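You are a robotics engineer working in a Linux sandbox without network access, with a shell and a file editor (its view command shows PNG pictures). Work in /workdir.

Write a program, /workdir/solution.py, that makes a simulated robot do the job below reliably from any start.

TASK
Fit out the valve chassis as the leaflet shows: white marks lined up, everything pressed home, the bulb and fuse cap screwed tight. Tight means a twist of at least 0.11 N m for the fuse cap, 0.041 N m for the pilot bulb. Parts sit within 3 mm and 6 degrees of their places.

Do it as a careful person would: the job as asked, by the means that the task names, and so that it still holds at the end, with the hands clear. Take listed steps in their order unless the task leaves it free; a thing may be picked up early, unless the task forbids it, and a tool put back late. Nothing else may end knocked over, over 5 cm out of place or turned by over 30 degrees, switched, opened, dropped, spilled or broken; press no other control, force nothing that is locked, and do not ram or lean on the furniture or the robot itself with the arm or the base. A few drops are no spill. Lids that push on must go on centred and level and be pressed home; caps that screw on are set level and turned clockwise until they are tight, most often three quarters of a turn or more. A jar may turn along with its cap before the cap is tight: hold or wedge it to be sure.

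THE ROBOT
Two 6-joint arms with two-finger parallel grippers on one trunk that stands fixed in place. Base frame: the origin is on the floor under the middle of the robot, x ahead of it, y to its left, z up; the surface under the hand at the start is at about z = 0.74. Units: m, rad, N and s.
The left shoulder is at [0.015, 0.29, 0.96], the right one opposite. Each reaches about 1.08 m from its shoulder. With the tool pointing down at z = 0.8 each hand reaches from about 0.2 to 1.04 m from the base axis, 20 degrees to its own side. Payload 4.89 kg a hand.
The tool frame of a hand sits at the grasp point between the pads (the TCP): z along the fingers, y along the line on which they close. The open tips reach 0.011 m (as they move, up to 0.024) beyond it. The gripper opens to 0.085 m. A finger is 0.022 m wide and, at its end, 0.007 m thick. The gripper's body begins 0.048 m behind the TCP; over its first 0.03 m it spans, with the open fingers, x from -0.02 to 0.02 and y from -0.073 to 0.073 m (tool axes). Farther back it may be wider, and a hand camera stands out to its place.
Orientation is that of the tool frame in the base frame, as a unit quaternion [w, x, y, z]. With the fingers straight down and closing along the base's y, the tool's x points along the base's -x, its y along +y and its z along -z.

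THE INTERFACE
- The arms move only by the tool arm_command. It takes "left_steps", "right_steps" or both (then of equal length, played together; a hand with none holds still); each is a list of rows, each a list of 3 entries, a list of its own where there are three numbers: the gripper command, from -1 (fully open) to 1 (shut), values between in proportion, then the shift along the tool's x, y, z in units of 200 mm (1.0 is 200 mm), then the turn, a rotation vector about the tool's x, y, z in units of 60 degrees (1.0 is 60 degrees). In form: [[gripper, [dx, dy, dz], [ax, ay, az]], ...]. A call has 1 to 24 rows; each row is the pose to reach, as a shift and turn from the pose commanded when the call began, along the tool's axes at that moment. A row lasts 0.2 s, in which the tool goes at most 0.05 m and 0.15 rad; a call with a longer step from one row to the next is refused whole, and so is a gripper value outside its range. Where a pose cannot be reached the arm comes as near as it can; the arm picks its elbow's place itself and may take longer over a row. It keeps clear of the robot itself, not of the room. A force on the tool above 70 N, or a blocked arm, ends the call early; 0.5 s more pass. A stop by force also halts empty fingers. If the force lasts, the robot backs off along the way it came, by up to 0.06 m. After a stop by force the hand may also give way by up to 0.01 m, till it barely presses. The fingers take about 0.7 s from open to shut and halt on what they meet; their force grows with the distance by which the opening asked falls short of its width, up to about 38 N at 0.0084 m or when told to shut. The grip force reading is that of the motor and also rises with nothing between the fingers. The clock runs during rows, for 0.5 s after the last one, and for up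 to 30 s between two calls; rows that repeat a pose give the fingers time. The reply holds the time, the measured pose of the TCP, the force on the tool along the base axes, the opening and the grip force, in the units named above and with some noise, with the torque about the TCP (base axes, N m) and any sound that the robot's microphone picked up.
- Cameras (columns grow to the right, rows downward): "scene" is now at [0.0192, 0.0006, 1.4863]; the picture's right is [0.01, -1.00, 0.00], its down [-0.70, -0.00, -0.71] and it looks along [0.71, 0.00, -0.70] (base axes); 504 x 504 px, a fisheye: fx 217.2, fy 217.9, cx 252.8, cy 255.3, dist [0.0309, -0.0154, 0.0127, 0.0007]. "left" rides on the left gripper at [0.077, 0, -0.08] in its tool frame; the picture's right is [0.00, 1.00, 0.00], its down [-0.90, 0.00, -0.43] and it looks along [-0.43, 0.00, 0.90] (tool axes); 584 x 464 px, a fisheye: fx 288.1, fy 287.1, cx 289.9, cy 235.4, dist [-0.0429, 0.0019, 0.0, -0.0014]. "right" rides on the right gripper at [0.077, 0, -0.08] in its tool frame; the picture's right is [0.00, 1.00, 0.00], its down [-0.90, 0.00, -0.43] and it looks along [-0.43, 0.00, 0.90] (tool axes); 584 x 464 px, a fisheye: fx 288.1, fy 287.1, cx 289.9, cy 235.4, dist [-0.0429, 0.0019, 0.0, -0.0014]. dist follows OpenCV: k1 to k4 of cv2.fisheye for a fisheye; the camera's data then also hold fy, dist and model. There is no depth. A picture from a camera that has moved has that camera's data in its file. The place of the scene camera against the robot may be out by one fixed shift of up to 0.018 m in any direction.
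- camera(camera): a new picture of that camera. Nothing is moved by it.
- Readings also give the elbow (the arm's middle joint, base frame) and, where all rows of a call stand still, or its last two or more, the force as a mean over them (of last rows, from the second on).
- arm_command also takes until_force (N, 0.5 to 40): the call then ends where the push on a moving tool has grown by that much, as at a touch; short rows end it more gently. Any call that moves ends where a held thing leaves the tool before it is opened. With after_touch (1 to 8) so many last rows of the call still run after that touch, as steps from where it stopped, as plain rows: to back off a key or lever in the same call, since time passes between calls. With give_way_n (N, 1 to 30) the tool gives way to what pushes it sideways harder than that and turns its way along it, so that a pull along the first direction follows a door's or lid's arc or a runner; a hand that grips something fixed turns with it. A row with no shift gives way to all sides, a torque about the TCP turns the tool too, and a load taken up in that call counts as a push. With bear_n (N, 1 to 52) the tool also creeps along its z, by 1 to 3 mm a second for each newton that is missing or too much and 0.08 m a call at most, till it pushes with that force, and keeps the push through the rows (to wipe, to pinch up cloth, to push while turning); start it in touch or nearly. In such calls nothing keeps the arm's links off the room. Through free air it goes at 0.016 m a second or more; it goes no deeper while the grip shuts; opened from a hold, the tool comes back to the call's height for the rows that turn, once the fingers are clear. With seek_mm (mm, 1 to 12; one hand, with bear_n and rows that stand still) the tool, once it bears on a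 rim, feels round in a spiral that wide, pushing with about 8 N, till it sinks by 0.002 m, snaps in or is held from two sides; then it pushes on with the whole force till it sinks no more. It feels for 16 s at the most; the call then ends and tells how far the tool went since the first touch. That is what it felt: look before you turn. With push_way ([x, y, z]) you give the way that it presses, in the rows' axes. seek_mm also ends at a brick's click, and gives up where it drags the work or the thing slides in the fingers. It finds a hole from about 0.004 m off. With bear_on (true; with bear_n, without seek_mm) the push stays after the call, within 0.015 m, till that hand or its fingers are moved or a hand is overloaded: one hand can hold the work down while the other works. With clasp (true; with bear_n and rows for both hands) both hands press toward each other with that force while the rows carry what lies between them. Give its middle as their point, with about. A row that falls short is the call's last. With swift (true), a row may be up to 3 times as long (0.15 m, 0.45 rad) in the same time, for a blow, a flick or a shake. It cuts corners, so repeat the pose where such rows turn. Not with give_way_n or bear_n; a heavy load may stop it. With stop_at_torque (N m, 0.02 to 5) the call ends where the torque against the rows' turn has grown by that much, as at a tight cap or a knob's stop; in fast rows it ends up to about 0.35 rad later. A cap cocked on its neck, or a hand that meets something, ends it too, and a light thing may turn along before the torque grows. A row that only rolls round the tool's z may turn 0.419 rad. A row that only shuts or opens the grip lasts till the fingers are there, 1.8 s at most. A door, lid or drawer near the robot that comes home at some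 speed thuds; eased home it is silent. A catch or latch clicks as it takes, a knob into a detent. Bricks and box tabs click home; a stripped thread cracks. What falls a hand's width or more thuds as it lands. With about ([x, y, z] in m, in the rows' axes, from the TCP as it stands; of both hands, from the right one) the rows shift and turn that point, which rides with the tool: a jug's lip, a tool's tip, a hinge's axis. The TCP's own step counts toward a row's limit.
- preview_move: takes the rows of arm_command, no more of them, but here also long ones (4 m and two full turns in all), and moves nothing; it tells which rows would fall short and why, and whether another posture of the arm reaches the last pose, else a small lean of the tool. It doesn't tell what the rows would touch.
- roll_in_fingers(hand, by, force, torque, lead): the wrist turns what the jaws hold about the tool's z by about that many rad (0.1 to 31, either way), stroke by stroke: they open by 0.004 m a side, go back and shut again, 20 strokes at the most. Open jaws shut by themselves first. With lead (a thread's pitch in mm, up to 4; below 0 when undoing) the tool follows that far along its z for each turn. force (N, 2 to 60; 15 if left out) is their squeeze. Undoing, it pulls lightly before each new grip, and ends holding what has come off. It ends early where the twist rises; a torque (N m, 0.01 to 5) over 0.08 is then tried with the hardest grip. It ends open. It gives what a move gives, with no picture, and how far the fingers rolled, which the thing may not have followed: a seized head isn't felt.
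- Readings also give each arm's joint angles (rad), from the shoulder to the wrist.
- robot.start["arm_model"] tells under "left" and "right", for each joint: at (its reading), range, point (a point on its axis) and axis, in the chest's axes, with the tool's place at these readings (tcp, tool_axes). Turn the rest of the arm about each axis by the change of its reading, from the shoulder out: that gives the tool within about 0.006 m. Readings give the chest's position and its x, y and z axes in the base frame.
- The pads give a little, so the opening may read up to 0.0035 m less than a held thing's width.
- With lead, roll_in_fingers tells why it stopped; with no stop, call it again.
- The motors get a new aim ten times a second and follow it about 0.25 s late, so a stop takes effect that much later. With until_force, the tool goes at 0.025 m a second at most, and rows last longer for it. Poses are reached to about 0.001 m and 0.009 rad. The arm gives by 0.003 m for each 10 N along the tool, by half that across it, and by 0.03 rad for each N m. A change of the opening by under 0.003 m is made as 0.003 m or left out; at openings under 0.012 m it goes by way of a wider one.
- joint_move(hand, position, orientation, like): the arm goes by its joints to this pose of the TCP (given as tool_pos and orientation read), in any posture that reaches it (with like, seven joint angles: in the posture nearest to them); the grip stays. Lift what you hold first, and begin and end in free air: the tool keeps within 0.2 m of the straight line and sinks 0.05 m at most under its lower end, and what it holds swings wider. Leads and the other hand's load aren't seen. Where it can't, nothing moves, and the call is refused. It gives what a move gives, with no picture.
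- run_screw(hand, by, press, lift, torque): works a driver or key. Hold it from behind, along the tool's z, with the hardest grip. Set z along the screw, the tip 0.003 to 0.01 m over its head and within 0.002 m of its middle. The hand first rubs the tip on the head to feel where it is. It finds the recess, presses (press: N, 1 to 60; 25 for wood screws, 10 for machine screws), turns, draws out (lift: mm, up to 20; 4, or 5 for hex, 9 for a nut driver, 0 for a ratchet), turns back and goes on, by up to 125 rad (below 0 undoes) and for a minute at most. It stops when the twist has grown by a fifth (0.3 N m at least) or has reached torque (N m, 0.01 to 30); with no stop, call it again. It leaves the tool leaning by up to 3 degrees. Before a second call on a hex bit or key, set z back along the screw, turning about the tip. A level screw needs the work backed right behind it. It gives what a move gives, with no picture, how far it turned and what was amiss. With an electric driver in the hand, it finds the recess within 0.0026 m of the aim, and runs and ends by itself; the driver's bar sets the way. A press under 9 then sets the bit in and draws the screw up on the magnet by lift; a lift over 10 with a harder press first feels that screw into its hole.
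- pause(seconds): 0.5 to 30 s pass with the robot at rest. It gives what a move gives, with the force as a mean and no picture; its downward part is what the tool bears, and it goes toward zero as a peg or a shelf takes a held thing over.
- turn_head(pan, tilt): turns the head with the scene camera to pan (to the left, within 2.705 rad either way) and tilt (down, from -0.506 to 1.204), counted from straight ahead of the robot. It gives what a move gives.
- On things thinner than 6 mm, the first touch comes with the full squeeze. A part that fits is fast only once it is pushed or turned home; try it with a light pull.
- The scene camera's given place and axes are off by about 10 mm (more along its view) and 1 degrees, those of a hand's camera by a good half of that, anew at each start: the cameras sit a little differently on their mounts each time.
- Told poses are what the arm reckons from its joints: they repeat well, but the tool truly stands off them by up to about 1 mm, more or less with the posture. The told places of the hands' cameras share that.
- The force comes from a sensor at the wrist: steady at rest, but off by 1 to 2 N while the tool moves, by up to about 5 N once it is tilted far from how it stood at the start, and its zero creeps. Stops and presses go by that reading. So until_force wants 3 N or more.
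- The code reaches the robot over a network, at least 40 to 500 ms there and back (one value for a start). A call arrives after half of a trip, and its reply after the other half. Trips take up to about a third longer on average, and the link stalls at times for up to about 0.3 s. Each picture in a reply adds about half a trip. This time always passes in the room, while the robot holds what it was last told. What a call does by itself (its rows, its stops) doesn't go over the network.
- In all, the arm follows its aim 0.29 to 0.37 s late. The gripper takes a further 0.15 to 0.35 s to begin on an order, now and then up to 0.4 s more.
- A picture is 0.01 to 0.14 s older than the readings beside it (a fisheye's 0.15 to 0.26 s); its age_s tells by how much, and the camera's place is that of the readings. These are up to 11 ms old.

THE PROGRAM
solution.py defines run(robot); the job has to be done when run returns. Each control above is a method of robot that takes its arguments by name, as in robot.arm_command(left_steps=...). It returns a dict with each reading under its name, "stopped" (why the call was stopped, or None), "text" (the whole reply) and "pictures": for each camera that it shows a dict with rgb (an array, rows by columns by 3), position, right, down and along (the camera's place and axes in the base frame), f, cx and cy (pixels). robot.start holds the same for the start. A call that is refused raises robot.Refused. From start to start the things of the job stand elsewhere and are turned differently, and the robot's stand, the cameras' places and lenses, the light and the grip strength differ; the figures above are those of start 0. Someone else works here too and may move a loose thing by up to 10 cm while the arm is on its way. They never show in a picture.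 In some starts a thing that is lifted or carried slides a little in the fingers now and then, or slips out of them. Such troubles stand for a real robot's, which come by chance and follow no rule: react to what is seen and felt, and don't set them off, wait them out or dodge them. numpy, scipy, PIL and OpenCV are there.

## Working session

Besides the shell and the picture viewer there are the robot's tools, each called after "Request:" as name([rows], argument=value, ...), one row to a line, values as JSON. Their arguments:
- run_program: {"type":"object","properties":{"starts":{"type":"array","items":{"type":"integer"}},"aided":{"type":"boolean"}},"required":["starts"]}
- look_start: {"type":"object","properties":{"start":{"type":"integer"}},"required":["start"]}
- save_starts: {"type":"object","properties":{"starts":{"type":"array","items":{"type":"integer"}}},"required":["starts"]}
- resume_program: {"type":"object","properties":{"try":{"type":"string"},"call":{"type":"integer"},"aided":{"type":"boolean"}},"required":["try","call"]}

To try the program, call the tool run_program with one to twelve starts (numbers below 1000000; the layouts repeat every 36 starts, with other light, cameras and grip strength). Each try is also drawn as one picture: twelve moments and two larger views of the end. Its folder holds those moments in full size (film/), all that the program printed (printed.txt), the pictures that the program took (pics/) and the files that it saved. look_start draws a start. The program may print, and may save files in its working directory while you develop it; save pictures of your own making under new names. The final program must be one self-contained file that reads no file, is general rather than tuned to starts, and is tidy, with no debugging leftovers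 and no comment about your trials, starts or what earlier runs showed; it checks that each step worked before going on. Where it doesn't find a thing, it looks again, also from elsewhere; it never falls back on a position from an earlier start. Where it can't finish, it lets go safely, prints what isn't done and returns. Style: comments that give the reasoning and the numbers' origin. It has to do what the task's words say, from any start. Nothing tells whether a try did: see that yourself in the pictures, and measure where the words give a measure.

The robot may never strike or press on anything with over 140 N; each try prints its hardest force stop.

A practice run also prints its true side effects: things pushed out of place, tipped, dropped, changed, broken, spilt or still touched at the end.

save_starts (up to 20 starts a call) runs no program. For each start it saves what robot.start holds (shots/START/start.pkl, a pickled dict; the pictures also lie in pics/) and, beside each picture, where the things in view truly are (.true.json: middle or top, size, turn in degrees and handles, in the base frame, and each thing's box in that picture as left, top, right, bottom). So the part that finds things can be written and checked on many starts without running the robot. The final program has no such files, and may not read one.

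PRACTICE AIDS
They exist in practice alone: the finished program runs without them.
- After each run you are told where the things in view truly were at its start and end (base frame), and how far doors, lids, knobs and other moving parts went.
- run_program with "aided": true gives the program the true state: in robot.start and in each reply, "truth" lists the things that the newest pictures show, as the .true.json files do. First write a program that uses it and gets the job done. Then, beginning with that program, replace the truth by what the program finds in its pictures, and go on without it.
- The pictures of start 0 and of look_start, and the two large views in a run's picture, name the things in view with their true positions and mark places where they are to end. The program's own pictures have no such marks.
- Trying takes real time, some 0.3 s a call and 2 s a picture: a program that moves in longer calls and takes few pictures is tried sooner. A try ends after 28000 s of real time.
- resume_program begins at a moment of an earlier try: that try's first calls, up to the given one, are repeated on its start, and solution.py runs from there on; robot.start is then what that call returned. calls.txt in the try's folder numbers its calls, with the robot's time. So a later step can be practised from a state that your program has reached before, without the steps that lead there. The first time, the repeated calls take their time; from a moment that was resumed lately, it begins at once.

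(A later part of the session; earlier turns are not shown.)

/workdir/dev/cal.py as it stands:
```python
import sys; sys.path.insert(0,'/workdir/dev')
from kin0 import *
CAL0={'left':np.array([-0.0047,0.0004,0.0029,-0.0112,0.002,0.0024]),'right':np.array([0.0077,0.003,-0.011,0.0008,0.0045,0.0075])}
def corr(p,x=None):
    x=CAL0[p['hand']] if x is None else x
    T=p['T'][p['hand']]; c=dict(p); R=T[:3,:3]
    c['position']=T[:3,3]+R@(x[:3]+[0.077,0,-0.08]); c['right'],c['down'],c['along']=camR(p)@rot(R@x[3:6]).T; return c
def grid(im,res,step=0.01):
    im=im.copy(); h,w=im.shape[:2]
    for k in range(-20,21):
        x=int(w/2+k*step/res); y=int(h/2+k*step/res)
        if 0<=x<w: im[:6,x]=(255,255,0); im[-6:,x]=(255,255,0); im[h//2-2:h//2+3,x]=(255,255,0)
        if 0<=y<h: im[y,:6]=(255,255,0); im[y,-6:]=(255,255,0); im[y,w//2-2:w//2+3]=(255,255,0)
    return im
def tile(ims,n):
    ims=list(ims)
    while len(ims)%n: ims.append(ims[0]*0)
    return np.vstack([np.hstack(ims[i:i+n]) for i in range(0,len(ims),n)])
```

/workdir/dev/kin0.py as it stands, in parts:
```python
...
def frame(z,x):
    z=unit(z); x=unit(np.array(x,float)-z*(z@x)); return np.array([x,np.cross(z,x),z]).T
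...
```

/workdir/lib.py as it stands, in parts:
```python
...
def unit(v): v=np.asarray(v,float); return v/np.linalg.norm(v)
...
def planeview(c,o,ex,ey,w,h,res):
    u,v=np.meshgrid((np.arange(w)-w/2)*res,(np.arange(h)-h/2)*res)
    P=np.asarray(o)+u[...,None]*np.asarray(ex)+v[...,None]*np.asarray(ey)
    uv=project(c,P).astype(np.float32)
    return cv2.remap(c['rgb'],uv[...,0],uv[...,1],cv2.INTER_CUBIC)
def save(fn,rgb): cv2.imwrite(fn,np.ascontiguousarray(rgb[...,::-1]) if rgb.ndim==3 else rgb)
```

View /workdir/tmp/a.png

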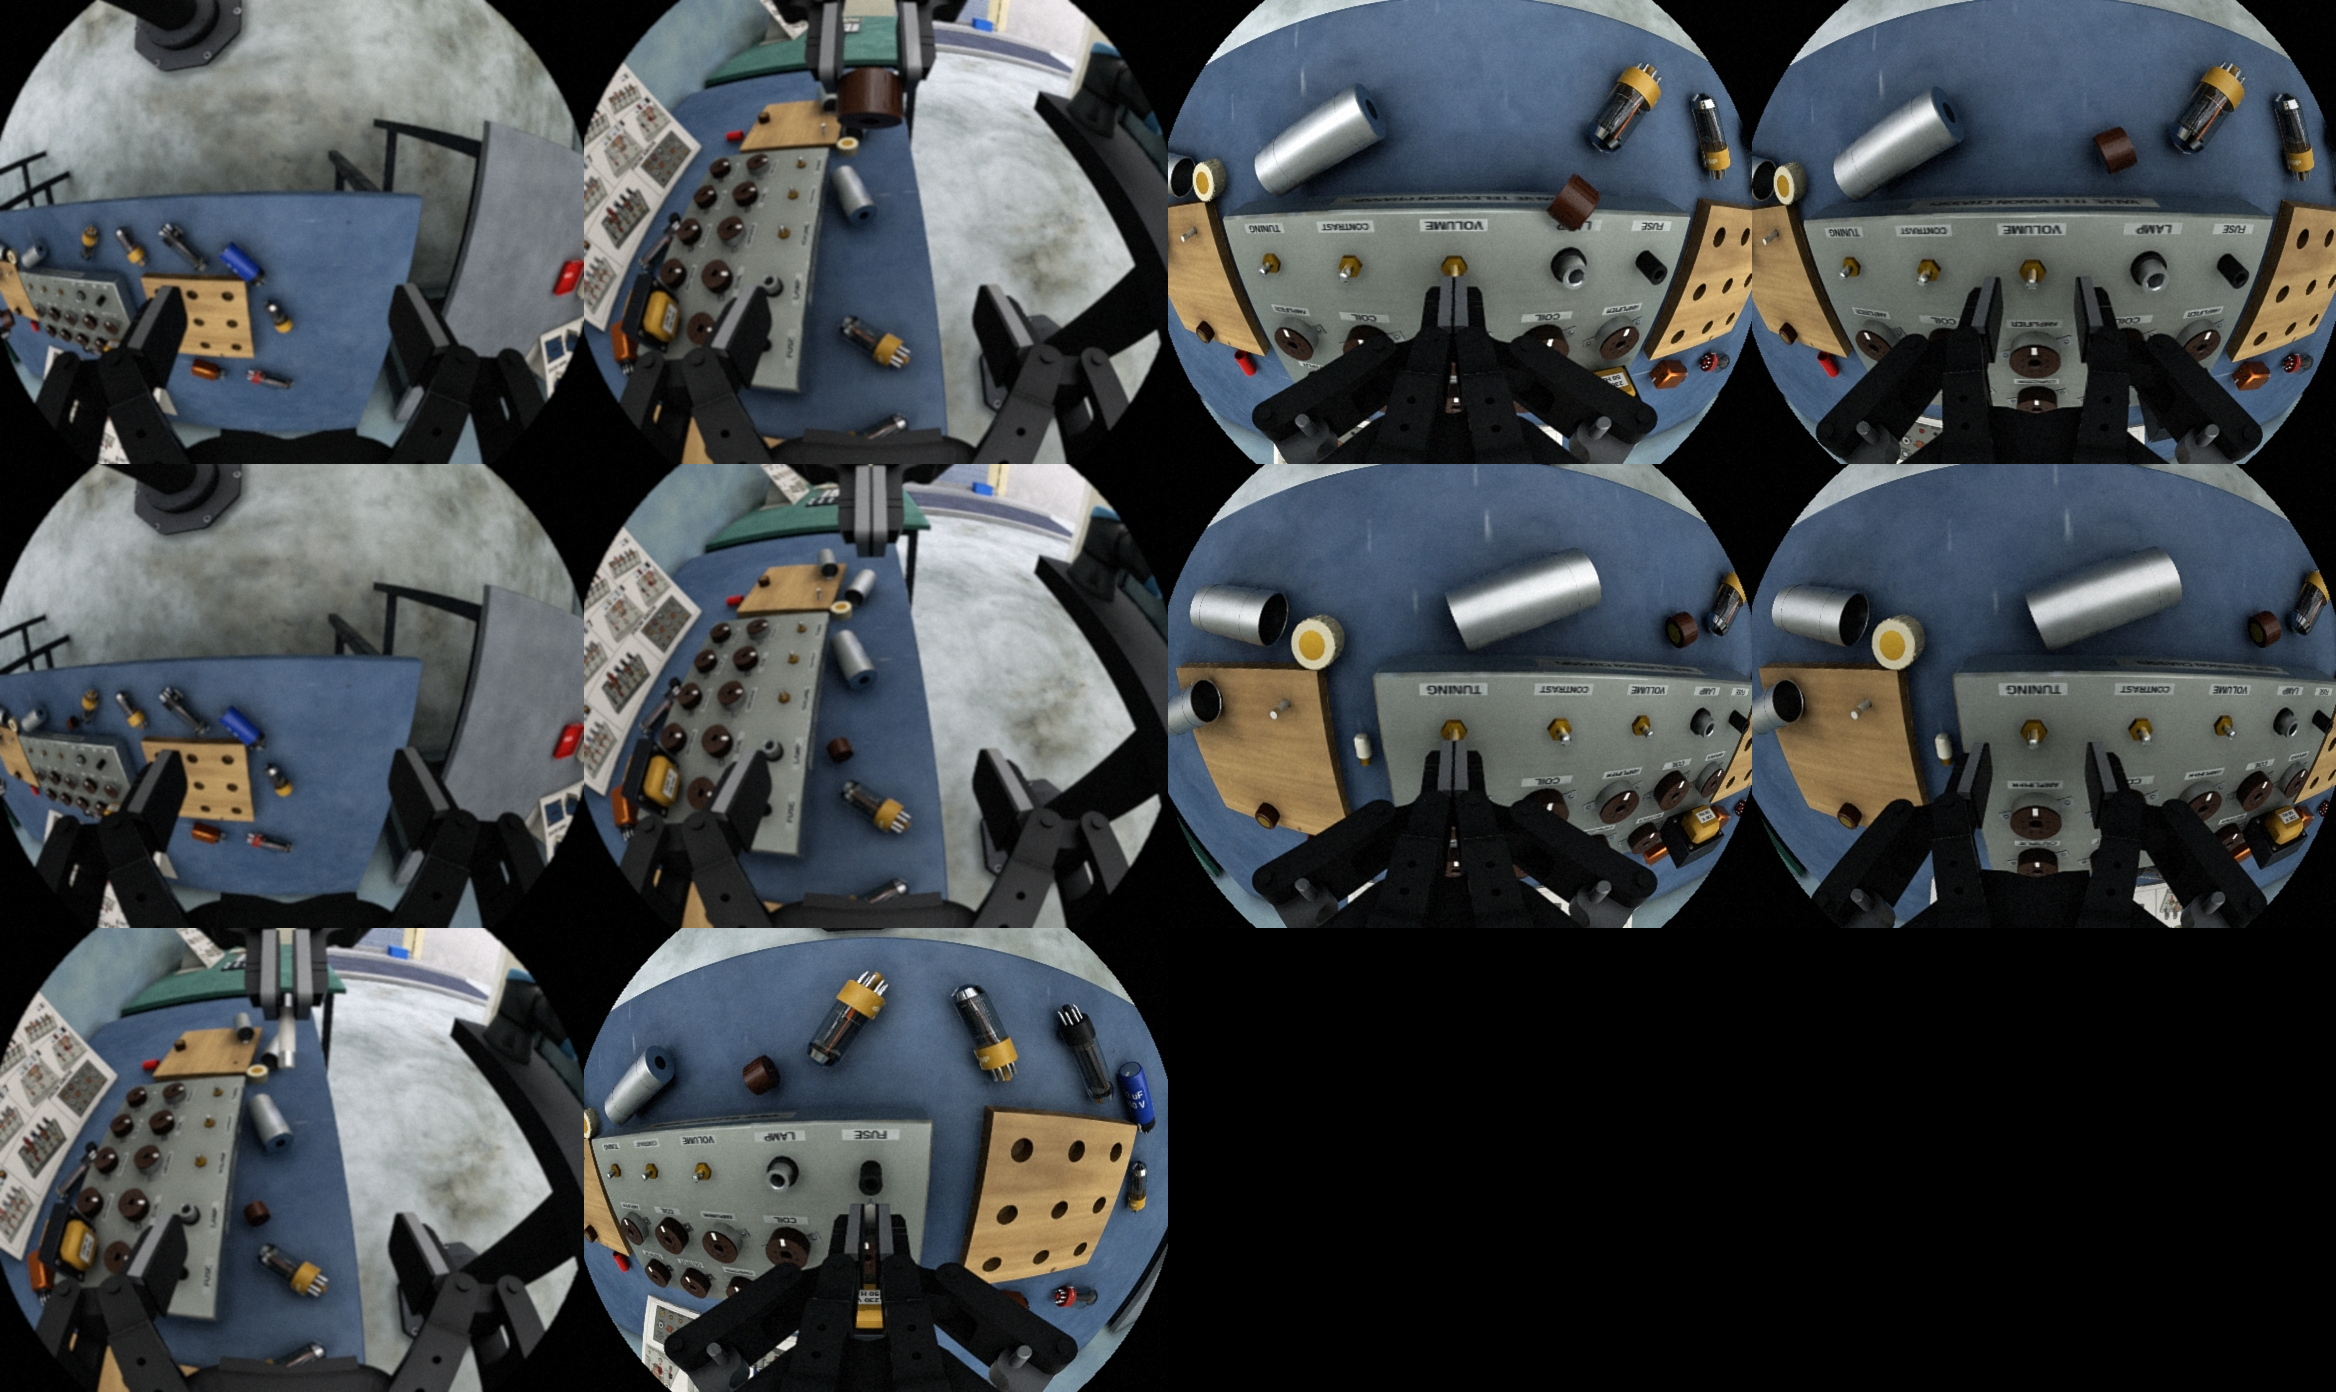

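```bash
cd /workdir
cat > /tmp/v.py <<'E'
import sys; sys.path.insert(0,'/workdir/dev')
from cal import *
P=pickle.load(open('runs/005_start0/pics.pkl','rb'))+pickle.load(open('runs/012_start0/pics.pkl','rb'))[2:3]+pickle.load(open('runs/012_start0/pics.pkl','rb'))[6:7]+pickle.load(open('runs/012_start0/pics.pkl','rb'))[9:10]
T=json.load(open('shots/0/pics/000_scene.true.json'))['things']
def side(p,t,off):
    c=corr(p); y=np.radians(t['yaw']-off); a=np.array([np.cos(y),np.sin(y),0]); o=np.array(t['centre']); d=unit(o-c['position']); e=unit(np.cross(d,a))
    if np.cross(a,e)@d<0: e=-e
    return grid(planeview(c,o,a,e,780,330,0.00015),0.00015)
ims=[]
for t in T:
    if not any(w in t['name'] for w in('rect','capac','output','small','coil','can')): continue
    off=180 if 'coil' in t['name'] else 90
    y=np.radians(t['yaw']-off); a=np.array([np.cos(y),np.sin(y),0]); o=np.array(t['centre'])
    def q(p):
        d=o-np.array(p['position']); return np.linalg.norm(d)/max(1e-3,1-(unit(d)@a)**2)+(unit(d)@p['along']<0.65)*9
    k=min(range(len(P)),key=lambda i:q(P[i])); print(t['name'],k,round(q(P[k]),3))
    if q(P[k])<0.24: ims.append(side(P[k],t,off))
save('tmp/a.png',tile(ims,2))
E
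python /tmp/v.py
```

```text
rectifier valve 25 0.178
smoothing capacitor 28 0.186
output valve 28 0.177
output valve 3 0.274
small valve 27 0.302
small valve 37 0.204
small valve 24 0.163
coil module 26 0.163
coil module 4 0.323
screening can 10 0.141
screening can 13 0.146
screening can 13 0.292
```

View /workdir/tmp/a.png

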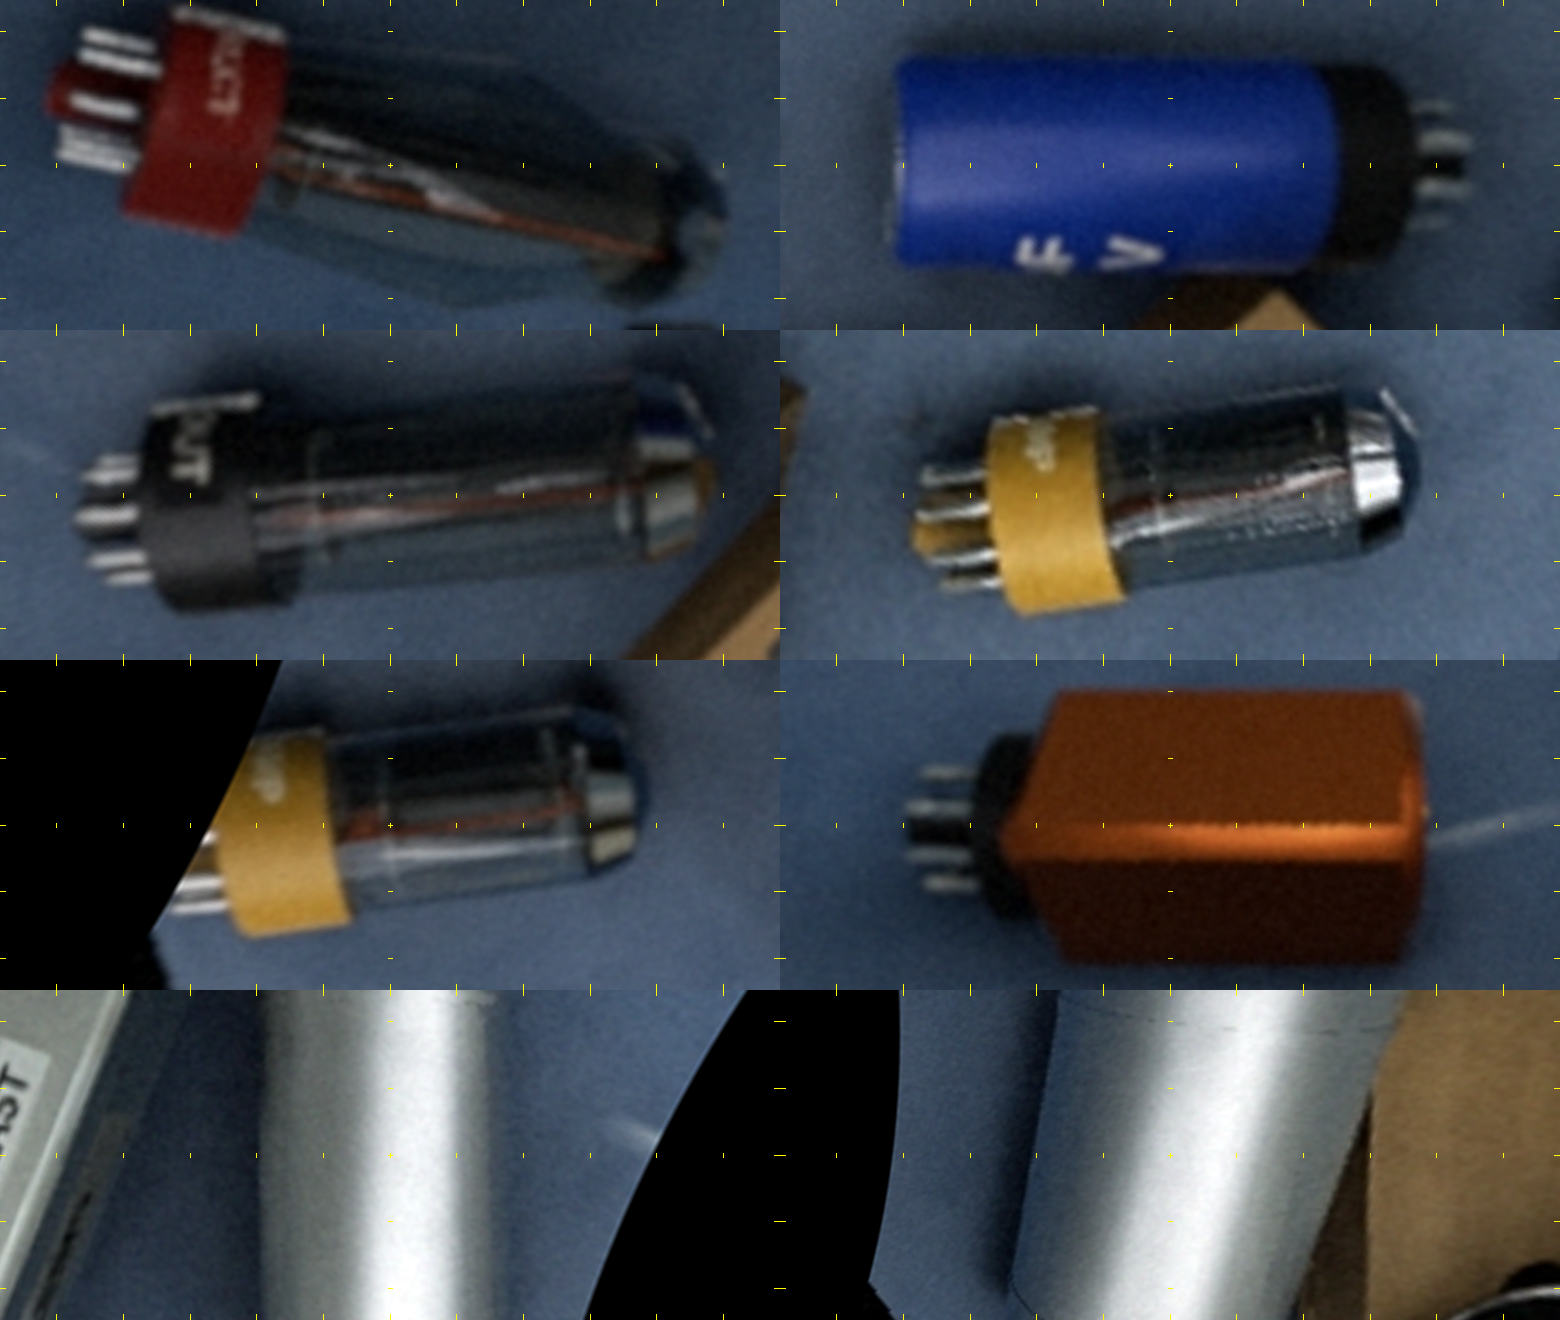

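```bash
mkdir -p /workdir/src; cd /workdir/src; cat > 10_geometry.py <<'E'
import itertools
from functools import cached_property, lru_cache
from typing import NamedTuple

import cv2
import numpy as np
from scipy import ndimage
from scipy.spatial.transform import Rotation
from scipy.stats import qmc

MM = 0.001
DEG = np.pi / 180
X, Y, Z = np.eye(3)
RANDOM = np.random.default_rng(0)


# ---------------------------------------------------------------- geometry
# Poses are 4 x 4 matrices. These helpers also take whole stacks of them.

def norm(v):
    return np.linalg.norm(v, axis=-1)


def unit(v):
    v = np.asarray(v, float)
    return v / np.maximum(norm(v), 1e-12)[..., None]


def turn(vector):
    """Rotation matrix of a rotation vector."""
    vector = np.array(vector, float)
    return Rotation.from_rotvec(vector.reshape(-1, 3)).as_matrix().reshape(vector.shape[:-1] + (3, 3))


def turn_of(T):
    """Rotation vector of a pose or a rotation matrix."""
    R = T[..., :3, :3]
    return Rotation.from_matrix(R.reshape(-1, 3, 3)).as_rotvec().reshape(R.shape[:-1])


def pose(p=(0, 0, 0), R=np.eye(3)):
    p = np.asarray(p, float)
    T = np.zeros(np.broadcast_shapes(p.shape[:-1], R.shape[:-2]) + (4, 4))
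    T[..., :3, :3], T[..., :3, 3], T[..., 3, 3] = R, p, 1
    return T


def spin(axis, angle):
    return pose(R=turn(np.multiply.outer(angle, axis)))


def nudge(x):
    """Pose from six numbers: a shift and a rotation vector."""
    return pose(x[..., :3], turn(x[..., 3:6]))


def inv(T):
    return np.linalg.inv(T)


def place(T, points):
    """Points (n, 3) carried by the pose or poses T."""
    return points @ np.swapaxes(T[..., :3, :3], -1, -2) + T[..., None, :3, 3]


def axes(z, x):
    """Rotation with this z axis and its x axis as near to x as can be."""
    z = unit(z)
    x = unit(x - z * np.sum(z * x, -1, keepdims=True))
    z = np.broadcast_to(z, x.shape)
    return np.stack([x, np.cross(z, x), z], -1)


def level(heading):
    return np.stack([np.cos(heading), np.sin(heading), np.zeros_like(heading)], -1)


def grid(*values):
    """All combinations of the values, one flat array for each."""
    return [g.ravel() for g in np.meshgrid(*values, indexing="ij")]


def wrap(angle):
    return (angle + np.pi) % (2 * np.pi) - np.pi


# ---------------------------------------------------------------- shapes
# One description of each thing serves to find it, to measure it and to keep clear of it.

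class Solid(NamedTuple):
    """A box, or (with radii at its lower and upper end) a cone frustum about its z."""
    colour: str
    T: np.ndarray
    half: np.ndarray
    radii: tuple = None
    rims: tuple = (True, True)

    def radius(self, z):
        return np.mean(self.radii) + (self.radii[1] - self.radii[0]) * z / (2 * self.half[2])

    def gap(self, points):
        """Signed distance of the points from the surface."""
        p = (points - self.T[:3, 3]) @ self.T[:3, :3]
        if self.radii:
            h = self.half[2]
            d = np.stack([np.hypot(p[..., 0], p[..., 1]) - self.radius(np.clip(p[..., 2], -h, h)),
                          np.abs(p[..., 2]) - h], -1)
        else:
            d = np.abs(p) - self.half
        return norm(np.maximum(d, 0)) + np.minimum(d.max(-1), 0)

    def hit(self, eye, rays, grow):
        """Distance along each ray to the solid, grown by that much; infinite where it misses."""
        o, d = (eye - self.T[:3, 3]) @ self.T[:3, :3], rays @ self.T[:3, :3]
        d = np.where(np.abs(d) < 1e-9, 1e-9, d)
        half = np.maximum(self.half + grow, 0)
        ends = np.stack([(-half - o) / d, (half - o) / d])
        near, far = ends.min(0).max(1), ends.max(0).min(1)
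        if self.radii:
            a, b = np.sum(d[:, :2] ** 2, 1), d[:, :2] @ o[:2]
            root = b * b - a * (o[:2] @ o[:2] - max(min(self.radii) + grow, 0) ** 2)
            chord = np.sqrt(np.maximum(root, 0))
            near, far = np.maximum(near, (-b - chord) / a), np.minimum(far, (-b + chord) / a)
        return np.where((near < far) & (near > 0), near, np.inf)

    def faces(self):
        """Areas of the side and the two ends, or of the box's six faces."""
        x, y, z = self.half
        if self.radii:
            r0, r1 = self.radii
            return np.pi * np.array([(r0 + r1) * np.hypot(2 * z, r1 - r0), r0 * r0, r1 * r1])
        return 4 * np.repeat([y * z, x * z, x * y], 2)

    def on_face(self, face, u, v):
        """Points and normals on a face, for u and v between 0 and 1."""
        if not self.radii:
            normal = np.eye(3)[face // 2] * (1 if face % 2 else -1) + np.zeros((len(u), 1))
            p = np.insert(np.stack([2 * u - 1, 2 * v - 1], 1), face // 2, 0, 1)
            p = (p + normal) * self.half
        elif face == 0:
            z, out = (2 * v - 1) * self.half[2], level(2 * np.pi * u)
            p = out * self.radius(z)[:, None] + np.outer(z, Z)
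            normal = unit(out * 2 * self.half[2] + Z * (self.radii[0] - self.radii[1]))
        else:
            normal = Z * (1 if face == 2 else -1) + np.zeros((len(u), 1))
            p = level(2 * np.pi * u) * np.sqrt(v)[:, None] * self.radii[face - 1] + normal * self.half[2]
        return place(self.T, p), normal @ self.T[:3, :3].T

    def outline(self, eye, step):
        """Points and tangents along the edges and, seen from eye, along the limbs."""
        def spaced(length, least):
            n = max(least, int(length / step))
            return (np.arange(n) + 0.5) / n

        lines, found = [], []
        if self.radii:
            o, h = (eye - self.T[:3, 3]) @ self.T[:3, :3], self.half[2]
            for r, z, shows in zip(self.radii, (-h, h), self.rims):
                if shows:
                    out = level(2 * np.pi * spaced(2 * np.pi * r, 12))
                    found.append((out * r + Z * z, np.cross(Z, out)))
            cosine = self.radius(o[2]) / np.hypot(o[0], o[1])
            if abs(cosine) < 1 and h > 0.5 * MM:
                for side in (-1, 1):
                    out = level(np.arctan2(o[1], o[0]) + side * np.arccos(cosine))
                    lines.append((out * self.radii[0] - Z * h, out * self.radii[1] + Z * h))
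        else:
            corners = np.array(list(itertools.product((-1, 1), repeat=3)))
            lines = [(a * self.half, b * self.half) for a, b in itertools.combinations(corners, 2)
                     if np.sum(a != b) == 1 and norm((a - b) * self.half) > 2.5 * MM]
        for a, b in lines:
            along = spaced(norm(b - a), 2)[:, None]
            found.append((a + along * (b - a), unit(b - a) + 0 * along))
        if not found:
            return np.zeros((0, 3)), np.zeros((0, 3))
        points, tangents = map(np.vstack, zip(*found))
        return place(self.T, points), tangents @ self.T[:3, :3].T


def box(colour, xs, ys, zs, T=np.eye(4)):
    """A box between these limits, in mm."""
    limits = np.array([xs, ys, zs]) * MM
    return Solid(colour, T @ pose(limits.mean(1)), np.ptp(limits, axis=1) / 2)


def rod(colour, zs, radius, at=(0, 0), top_radius=None, rims=(True, True)):
    """An upright cylinder or frustum, in mm."""
    radii = (radius * MM, (top_radius or radius) * MM)
    half = np.array([max(radii), max(radii), (zs[1] - zs[0]) * MM / 2])
    return Solid(colour, pose(np.array([*at, np.mean(zs)]) * MM), half, radii, rims)


def lathe(colour, *profile):
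    """Frustums through the (z, radius) points of a smooth profile, in mm."""
    last = len(profile) - 2
    return [rod(colour, (a[0], b[0]), a[1], top_radius=b[1], rims=(i == 0, i == last))
            for i, (a, b) in enumerate(zip(profile, profile[1:]))]


def bar(a, b, half_x, half_y):
    """A box from point a to point b, in mm, with its x near the frame's."""
    a, b = np.array(a, float), np.array(b, float)
    return box("robot", (-half_x, half_x), (-half_y, half_y), (0, norm(b - a)), pose(a * MM, axes(b - a, X)))


class Shape:
    def __init__(self, *solids):
        self.solids = solids
        self.centres = np.array([s.T[:3, 3] for s in solids])
        self.sizes = np.array([norm(s.half) for s in solids])

    def gap(self, points, within=np.inf):
        """Distance of each point from the shape; distances over `within` may be given as that."""
        gaps = np.full(points.shape[:-1], within)
        flat = points.reshape(-1, 3)
        low, high = flat.min(0), flat.max(0)
        away = norm(np.clip(self.centres, low, high) - self.centres) - self.sizes
        for solid in itertools.compress(self.solids, away < within):
            gaps = np.minimum(gaps, solid.gap(points))
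        return gaps

    def hits(self, eye, rays, grow=0.0):
        """For each solid: the rays that pass near it and their distances to it."""
        for solid, centre, size in zip(self.solids, self.centres, self.sizes + abs(grow)):
            d = centre - eye
            cone = np.sqrt(d @ d - size * size) if d @ d > size * size else -np.inf
            near = np.flatnonzero(rays @ d.astype(rays.dtype) > cone)
            if len(near):
                yield solid, near, solid.hit(eye, rays[near], grow)

    @cached_property
    def skin(self):
        """Evenly spread points of the outer surface: places, normals, colours, and their whole area.

        They come from a Halton sequence, so that the first few hundred are evenly spread too."""
        faces = [(s, f) for s in self.solids for f in range(len(s.faces()))]
        bounds = np.cumsum(np.concatenate([[0]] + [s.faces() for s in self.solids]))
        u, v = qmc.Halton(2, scramble=False).random(3000).T
        v = v * bounds[-1]
        points, normals, colours = np.zeros((len(u), 3)), np.zeros((len(u), 3)), np.zeros(len(u), int)
        for (solid, face), low, high in zip(faces, bounds, bounds[1:]):
            on = (v >= low) & (v < high)
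            points[on], normals[on] = solid.on_face(face, u[on], (v[on] - low) / (high - low))
            colours[on] = COLOUR[solid.colour]
        outer = self.gap(points + normals * 0.05 * MM) > 0
        return (points[outer].astype(np.float32), normals[outer].astype(np.float32), colours[outer],
                bounds[-1] * outer.mean())


class Thing:
    """A shape at a pose in the room."""

    def __init__(self, name, shape, T):
        self.name, self.shape, self.T = name, shape, T

    def gap(self, points, within=np.inf):
        return self.shape.gap((points - self.T[:3, 3]) @ self.T[:3, :3], within)

    def hits(self, eye, rays, grow=0.0):
        R = self.T[:3, :3]
        return self.shape.hits((eye - self.T[:3, 3]) @ R, rays @ R.astype(rays.dtype), grow)
E
cat > 20_robot_model.py <<'E'


# ---------------------------------------------------------------- the robot's body
# Link lengths and joint ranges are those of robot.start["arm_model"]; the ranges are narrowed
# so that the elbow and the wrist stay clear of their stretched (singular) postures.

SIDE = {"left": 1, "right": -1}
OTHER = {"left": "right", "right": "left"}
UPPER_ARM, FOREARM, WRIST_OFFSET, WRIST, HAND = 0.425, 0.392, 0.134, 0.100, 0.242
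JOINT_LOW = np.array([-1.5, -1.0, 0.30, -0.3, 0.25, -2.93])
JOINT_HIGH = np.array([1.5, 1.75, 2.65, 4.6, 2.75, 2.93])
FULL_OPENING = 0.085


def shoulder(hand):
    return np.array([0.06, 0.42 * SIDE[hand], 0.96])


def forward(hand, q):
    """Tool pose at the joint angles q, and the ends of the arm's links as (a, b, radius)."""
    s = SIDE[hand]
    swing, lift, elbow, pitch, yaw, roll = np.moveaxis(q, -1, 0)[..., None]
    out = level(-s * swing[..., 0])
    inward = -s * np.cross(Z, out)
    slope = lift + elbow - pitch
    ahead, down = out * np.cos(slope) - Z * np.sin(slope), -Z * np.cos(slope) - out * np.sin(slope)
    knee = shoulder(hand) + UPPER_ARM * (np.sin(lift) * out + np.cos(lift) * Z)
    cuff = knee + FOREARM * (np.sin(lift + elbow) * out + np.cos(lift + elbow) * Z)
    bend = cuff + WRIST_OFFSET * inward
    wrist = bend + WRIST * ahead
    z = down * np.sin(yaw) + inward * np.cos(yaw)
    x = -ahead * np.cos(roll) + s * np.cross(z, ahead) * np.sin(roll)
    links = [(shoulder(hand) + 0.138 * inward, knee + 0.138 * inward, 0.06),
             (knee - 0.02 * inward, knee + 0.16 * inward, 0.065), (knee, cuff, 0.048),
             (cuff - 0.02 * inward, bend, 0.048), (bend - 0.02 * ahead, wrist, 0.048),
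             (wrist - 0.02 * z, wrist + 0.085 * z, 0.046)]
    return pose(wrist + HAND * z, axes(z, x)), links


def inverse(hand, T):
    """Joint angles, elbow up, for the tool poses T; NaN where the arm can't take them."""
    s, z = SIDE[hand], T[..., :3, 2]
    wrist = T[..., :3, 3] - HAND * z - shoulder(hand)
    with np.errstate(invalid="ignore", divide="ignore"):
        heading = np.arctan2(wrist[..., 1], wrist[..., 0]) + s * np.arcsin(WRIST_OFFSET / norm(wrist[..., :2]))
        out = level(heading)
        yaw = np.arccos(np.clip(np.sum(z * -s * np.cross(Z, out), -1), -1, 1))
        slope = np.arctan2(-np.sum(z * out, -1), -z[..., 2])
        ahead = out * np.cos(slope)[..., None] - Z * np.sin(slope)[..., None]
        r, h = np.sum((wrist - WRIST * ahead) * out, -1), (wrist - WRIST * ahead)[..., 2]
        elbow = np.arccos((r * r + h * h - UPPER_ARM ** 2 - FOREARM ** 2) / (2 * UPPER_ARM * FOREARM))
        lift = np.arctan2(r, h) - np.arctan2(FOREARM * np.sin(elbow), UPPER_ARM + FOREARM * np.cos(elbow))
        x = T[..., :3, 0]
        roll = s * np.arctan2(np.sum(np.cross(ahead, x) * z, -1), -np.sum(ahead * x, -1))
        return np.stack([-s * heading, lift, elbow, lift + elbow - slope, yaw, roll], -1)


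def room_in_joints(q):
    """How far the joint nearest to a limit is from it; negative beyond it or out of reach."""
    return np.nan_to_num(np.minimum(q - JOINT_LOW, JOINT_HIGH - q).min(-1), nan=-1.0)


def tip_reach(opening):
    """How far the finger tips stand beyond the TCP: they swing on 57.5 mm links (11 to 24 mm)."""
    return np.sqrt(0.0575 ** 2 - (0.037 - (FULL_OPENING - opening) / 2) ** 2) - 0.033


@lru_cache(maxsize=None)
def hand_shape(opening_mm):
    """The gripper in its tool frame, from the task's figures and from side views of it."""
    y, tip = opening_mm / 2, tip_reach(opening_mm * MM) / MM
    swing = np.arcsin((y - 5.5) / 57.5)
    crank = np.array([30.6 + 31.5 * np.cos(0.7 - swing), -83.5 + 31.5 * np.sin(0.57 - swing)])
    solids = [box("robot", (-30, 30), (-42, 42), (-105, -68)), box("robot", (-20, 20), (-30, 30), (-70, -62)),
              rod("robot", (-160, -100), 42), box("robot", (-64, -30), (-18, 18), (-105, -58)),
              bar((30, 0, -115), (80, 0, -95), 10, 12), bar((84, 0, -95), (77, 0, -80), 17, 17)]
    for s in (-1, 1):
        solids += [box("robot", (-11, 11), (s * y, s * (y + 7.5)), (tip - 38, tip)),
                   bar((0, s * (y + 6), tip - 20), (0, s * (y + 9), tip - 46), 11, 4.5),
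                   bar((0, s * (y + 2), tip - 42), (0, s * (y + 31), tip - 53), 13.5, 6),
                   bar((0, s * 13, -78), (0, s * (y + 7), tip - 42), 19.5, 6),
                   bar((0, s * (y + 25), tip - 49), (0, s * crank[0], crank[1] - 4), 13.5, 6.5),
                   bar((0, s * 30, -84), (0, s * crank[0], crank[1]), 13.5, 7)]
    return Shape(*solids)


def gripper(opening):
    return hand_shape(int(round(np.clip(opening, 0, FULL_OPENING) / MM)))
E
cat > 30_things.py <<'E'


# ---------------------------------------------------------------- the things of the job
# Sizes in mm, measured in close pictures. A part's frame has its origin at the end that goes
# in first, z along the part and -y toward its white mark.

BENCH_TOP = 0.74
DECK, SOCKET_TOP = 40, 54.5


def plug(colour, radius, top):
    return [rod("pins", (2, 14), 9.3, rims=(False, False)), rod(colour, (0, 14), 3.9, rims=(True, False)),
            rod(colour, (14, top), radius)]


SHAPES = {
    "rectifier": Shape(*plug("red", 16, 30), *lathe("glass", (30, 14), (47, 16.8), (64, 19.5), (72, 18), (84, 13)),
                       *lathe("mirror", (84, 13), (96, 12), (103, 5))),
    "capacitor": Shape(*plug("black", 15.5, 26), rod("blue", (26, 83), 16), rod("mirror", (83, 84), 14)),
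    "output valve": Shape(*plug("black", 16, 30), rod("glass", (30, 86), 14.5),
                          *lathe("mirror", (86, 14.5), (92.5, 10.5), (95, 3))),
    "small valve": Shape(*plug("yellow", 14.5, 30), rod("glass", (30, 67), 13),
                         *lathe("mirror", (67, 13), (73.5, 9.5), (76, 3))),
    "coil": Shape(*plug("black", 14, 22), box("copper", (-15.5, 15.5), (-15.5, 15.5), (22, 76))),
    "can": Shape(rod("dark", (0, 0.3), 18), rod("silver", (0.3, 80.7), 19), rod("mirror", (80.7, 81), 18)),
    "bulb": Shape(rod("brass", (0, 7), 4.5), *lathe("cream", (7, 6), (21, 6), (27, 4.5))),
    "fuse": Shape(rod("steel", (0, 32), 3)),
    "hood": Shape(rod("maroon", (0, 0.3), 9.5), rod("red", (0.3, 34), 10.5)),
    "fuse cap": Shape(rod("black", (0, 21), 10)),
    "small knob": Shape(rod("brown", (0, 17.7), 12), rod("brass", (17.7, 18), 7)),
    "tuning knob": Shape(rod("cream", (0, 17.7), 16), rod("brass", (17.7, 18), 9.5)),
}

# Places on the chassis: x to the right and y to the back of one who reads its labels.
PLAIN_SOCKETS = [(-62, 66), (0, 66), (62, 66), (124, 66), (-62, 0), (62, 0)]
SKIRTED_SOCKETS = [(-124, 0), (0, 0), (124, 0)]
FUSE_HOLDER, LAMP_HOLDER, SHAFTS = (-128, -66), (-68, -66), [(0, -66), (62, -66), (124, -66)]


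def chassis_solids():
    yield box("dark", (-166, 166), (-98, 98), (0, DECK - 0.5))
    yield box("deck", (-166, 166), (-98, 98), (DECK - 0.5, DECK))
    for x, y in PLAIN_SOCKETS + SKIRTED_SOCKETS:
        if (x, y) in SKIRTED_SOCKETS:
            yield rod("deck", (DECK, SOCKET_TOP - 1), 17)
        yield rod("socket", (SOCKET_TOP - 1 if (x, y) in SKIRTED_SOCKETS else DECK, SOCKET_TOP), 17, (x, y))
        yield box("paper", (x - 1.5, x + 1.5), (y - 16.5, y - 9.5), (SOCKET_TOP, SOCKET_TOP + 0.3))
    yield box("black", (-156, -92), (54, 78), (DECK, 95))
    yield box("yellow", (-142, -106), (40, 92), (DECK + 8, 85))
    yield rod("black", (DECK, 62), 7, FUSE_HOLDER)
    yield rod("black", (DECK, 44), 10.5, LAMP_HOLDER)
    yield rod("steel", (44, 56), 8, LAMP_HOLDER)
    for at in SHAFTS:
        yield rod("brass", (DECK, 42), 6.5, at)
        yield rod("steel", (42, 56), 3, at)


SHAPES["chassis"] = Shape(*chassis_solids())
E
sed -i 's/yield rod("deck", (DECK, SOCKET_TOP - 1), 17)/yield rod("deck", (DECK, SOCKET_TOP - 1), 17, (x, y))/' 30_things.py
cat > 40_views.py <<'E'


# ---------------------------------------------------------------- pictures

COLOURS = {k: None for k in "robot bench wood deck socket paper black dark red maroon yellow blue copper glass mirror pins silver steel brass cream brown".split()}
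COLOUR = {name: i for i, name in enumerate(COLOURS)}


class View:
    """A hand camera's picture, with where that hand stood and what of the robot may be in it."""

    def __init__(self, picture, hand, tool, mount, body):
        self.rgb = np.asarray(picture["rgb"])
        self.focal = np.array([picture["f"], picture["fy"]], np.float32)
        self.centre = np.array([picture["cx"], picture["cy"]], np.float32)
        self.dist = [float(k) for k in picture["dist"]]
        self.hand, self.tool, self.camera, self.body = hand, tool, tool @ mount, body

    def stretch(self, angle):
        k, a2 = self.dist, angle * angle
        return 1 + a2 * (k[0] + a2 * (k[1] + a2 * (k[2] + a2 * k[3])))

    def pixels(self, p):
        """Fisheye projection of points in the camera's frame."""
        r = np.sqrt(p[..., 0] ** 2 + p[..., 1] ** 2) + 1e-9
        angle = np.minimum(np.arctan2(r, p[..., 2]), 1.4)
        return p[..., :2] * (angle * self.stretch(angle) / r)[..., None] * self.focal + self.centre

    def inside(self, uv):
        """The picture ends at its frame and at the lens's image circle."""
        height, width = self.rgb.shape[:2]
        u, v = uv[..., 0], uv[..., 1]
        return ((u > 1) & (u < width - 2) & (v > 1) & (v < height - 2)
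                & ((u - self.centre[0]) ** 2 + (v - self.centre[1]) ** 2 < (width / 2 - 8) ** 2))

    def sample(self, uv):
        return cv2.remap(self.rgb.astype(np.float32), uv.astype(np.float32), None, cv2.INTER_LINEAR)


def unhidden(eye, points, solid_things, body):
    """Which points the eye sees. Things are shrunk a little, as the points lie on them; the robot is grown."""
    distance = norm(points - eye)
    rays, seen = (points - eye) / distance[:, None], np.ones(len(points), bool)
    for things, grow in ((solid_things, -0.25 * MM), (body, 1.5 * MM)):
        for thing in things:
            for _, near, depth in thing.hits(eye, rays, grow):
                seen[near[depth < distance[near]]] = False
    return seen


def find_edges(view, uv, normals, reach, slide):
    """For outline points: how far along its normal the picture's edge lies (px), and how clear it is.

    With slide, the outline as a whole may first move by that many pixels to where it fits best."""
    steps = np.arange(-(reach + 1.5 * slide) - 1, reach + 1.5 * slide + 1.01, 0.5)
    tangents = normals[:, ::-1] * [-1, 1]
    across = uv[:, None] + steps[:, None] * normals[:, None]
    profile = sum(view.sample(across + k * tangents[:, None]) for k in (-1, 0, 1)) / 3
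    slope = norm(ndimage.gaussian_filter1d(profile, 1.6, axis=1, order=1))
    clear = slope / (slope + 0.03 * profile.mean(2) + 2.0)
    expected = np.zeros(len(uv))
    if slide:
        shifts = np.stack(grid(*[np.arange(-slide, slide + 1.0)] * 2), 1)
        index = np.rint((shifts @ normals.T - steps[0]) * 2).astype(int)
        soft = ndimage.gaussian_filter1d(clear ** 2, reach / 2, axis=1)
        expected = normals @ shifts[soft[np.arange(len(uv)), index].sum(1).argmax()]
    peak = np.zeros(slope.shape, bool)
    peak[:, 1:-1] = (slope[:, 1:-1] >= slope[:, :-2]) & (slope[:, 1:-1] > slope[:, 2:])
    merit = peak * clear * np.maximum(1 - ((steps - expected[:, None]) / (reach + 0.5)) ** 2, 0)
    best, rows = np.clip(merit.argmax(1), 1, len(steps) - 2), np.arange(len(uv))
    before, at, after = (slope[rows, best + k] for k in (-1, 0, 1))
    offset = steps[best] + 0.25 * (before - after) / np.minimum(before - 2 * at + after, -1e-6)
    found = merit[rows, best] > 0
    return np.where(found, offset, 0), np.where(found, clear[rows, best], 0)


class EdgeFit(NamedTuple):
    x: np.ndarray
    support: np.ndarray  # for each view: the share of the outline that lies on an edge


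def fit_edges(views, shape, locate, spread, slide, reaches=(4, 3, 2, 1.5), step=3 * MM, others=()):
    """Least squares on edges: the numbers x that lay the shape's outline on the pictures' edges.

    locate(x, view) gives the poses of the camera and of the shape; x = 0 is the first guess and
    spread its uncertainty. Edges are searched anew, and nearer by, in each round."""
    def seen(x, view, points):
        camera, T = locate(x, view)
        return view.pixels(place(inv(camera) @ T, points))

    def misfit(x):
        return np.concatenate([np.sum((seen(x, v, points) - goal) * normals, 1)
                               for v, points, goal, normals, _ in matches])

    x, spread = np.zeros(len(spread)), np.asarray(spread)
    for reach in reaches:
        matches = []
        for view in views:
            camera, T = locate(x, view)
            eye = (inv(T) @ camera)[:3, 3]
            points, tangents = map(np.vstack, zip(*(s.outline(eye, step) for s in shape.solids)))
            keep = view.inside(seen(x, view, points)) & unhidden(
                camera[:3, 3], place(T, points), [Thing("", shape, T), *others], view.body)
            points, tangents = points[keep], tangents[keep]
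            if len(points) < 8:
                return EdgeFit(x, np.zeros(len(views)))
            uv = seen(x, view, points)
            normals = unit(seen(x, view, points + 0.1 * MM * tangents) - uv)[:, ::-1] * [-1, 1]
            offset, clear = find_edges(view, uv, normals, reach, slide)
            matches.append((view, points, uv + offset[:, None] * normals, normals, clear ** 2))
        clear = np.concatenate([m[4] for m in matches])
        for scale in (reach + slide, reach / 2, reach / 4, reach / 4):
            r = misfit(x)
            J = np.stack([(misfit(x + 1e-5 * e) - r) / 1e-5 for e in np.eye(len(x))], 1)
            weight = clear / (1 + (r / scale) ** 2)
            x = x - np.linalg.solve(J.T * weight @ J + np.diag(spread ** -2.0), J.T * weight @ r + x / spread ** 2)
        slide = 0
    good = np.split((np.abs(misfit(x)) < 0.8) & (clear > 0.1), np.cumsum([len(m[1]) for m in matches])[:-1])
    return EdgeFit(x, np.array([g.mean() for g in good]))
E
cat > ../dev/core.py <<'E'
"""Dev: load src/*.py into this namespace, plus drawing helpers."""
import glob as _g, pickle, json, time, sys
for _f in sorted(_g.glob('/workdir/src/[0-9]*.py')): exec(compile(open(_f).read(),_f,'exec'))
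np.set_printoptions(suppress=True,linewidth=200,precision=3)
def save(fn,rgb): cv2.imwrite(fn,np.ascontiguousarray(rgb[...,::-1]))
def tile(ims,n):
    ims=list(ims)
    while len(ims)%n: ims.append(ims[0]*0)
    return np.vstack([np.hstack(ims[i:i+n]) for i in range(0,len(ims),n)])
MOUNT0=pose([0.077,0,-0.08],np.array([[0,1,0],[-0.9025,0,-0.4307],[-0.4307,0,0.9025]]).T); MOUNT0[:3,:3]=turn(turn_of(MOUNT0))
CAL0={'left':np.array([-0.0047,0.0004,0.0029,-0.0112,0.002,0.0024]),'right':np.array([0.0077,0.003,-0.011,0.0008,0.0045,0.0075])}
def mount(x): return pose(MOUNT0[:3,3]+x[:3],turn(x[3:6])@MOUNT0[:3,:3])
def oldview(p,x=np.zeros(6)):
    h=p['hand']; body=[Thing('hand',gripper(p['w'][k]),p['T'][k]) for k in SIDE]
    v=View(p,h,p['T'][h],mount(x),body); v.p=p; return v
def draw(v,things,zoom=2,hide=(),step=0.002,centre=None,size=None,gain=1.0,vis=True):
    im=np.clip(cv2.resize(v.rgb,None,fx=zoom,fy=zoom,interpolation=cv2.INTER_CUBIC).astype(float)*gain,0,255).astype(np.uint8)
    for t in things:
        eye=(inv(t.T)@v.camera)[:3,3]; P=place(t.T,np.vstack([s.outline(eye,step)[0] for s in t.shape.solids]))
        if vis: P=P[unhidden(v.camera[:3,3],P,things,hide)]
        uv=np.rint((v.pixels(place(inv(v.camera),P))+0.5)*zoom-0.5).astype(int)
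        ok=(uv>=0).all(1)&(uv[:,0]<im.shape[1])&(uv[:,1]<im.shape[0]); im[uv[ok,1],uv[ok,0]]=(0,255,0)
    if centre is not None:
        c=(v.pixels(place(inv(v.camera),np.array([centre])))[0]*zoom).astype(int); w,h=size
        im=np.pad(im,((h,h),(w,w),(0,0))); c=np.clip(c,0,[im.shape[1]-2*w,im.shape[0]-2*h]); im=im[c[1]+h-h//2:c[1]+2*h-h//2,c[0]+w-w//2:c[0]+2*w-w//2]
    return im
E
cd ..; cat > /tmp/v.py <<'E'
import sys; sys.path.insert(0,'/workdir/dev')
from core import *
P=pickle.load(open('runs/005_start0/pics.pkl','rb'))
for p in P[::7]:
    for h in SIDE:
        q=np.delete(p['q'][h],2); T,_=forward(h,q); print((T-p['T'][h])[:3,3],np.abs(T-p['T'][h])[:3,:3].max().round(4),inverse(h,p['T'][h])-q)
ims=[]
for p in P[29:35]:
    v=oldview(p,CAL0[p['hand']]); ims.append(draw(v,[v.body[0]],zoom=2,centre=place(p['T']['left'],np.array([[0,0,-0.06]]))[0],size=(560,480),gain=2))
p=P[12]; v=oldview(p,CAL0[p['hand']]); ims[-1]=draw(v,[v.body[1]],zoom=1,gain=2)[:, 12:-12]; ims[-1]=np.pad(ims[-1],((0,16),(0,0),(0,0)))
save('tmp/a.png',tile(ims,3))
E
python /tmp/v.py
```

```text
[-0.  0. -0.] 0.001 [ 0.     0.    -0.     0.001 -0.     0.   ]
[ 0. -0. -0.] 0.001 [ 0.001 -0.001  0.001  0.001  0.    -0.   ]
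[-0.     0.001 -0.   ] 0.001 [ 0.001 -0.    -0.     0.001 -0.     0.001]
[ 0. -0. -0.] 0.001 [ 0.     0.    -0.001 -0.002  0.    -0.001]
[-0.  0.  0.] 0.0002 [ 0.001  0.     0.     0.    -0.     0.001]
[-0.  0.  0.] 0.0015 [-0.     0.    -0.     0.001  0.001 -0.001]
[ 0.    -0.001  0.001] 0.0029 [-0.     0.001  0.    -0.001  0.002  0.002]
[0. 0. 0.] 0.0005 [-0.     0.    -0.    -0.001 -0.    -0.   ]
[0. 0. 0.] 0.002 [ 0.     0.     0.     0.001 -0.    -0.002]
[ 0. -0. -0.] 0.0005 [-0.    -0.001 -0.    -0.001 -0.    -0.   ]
```

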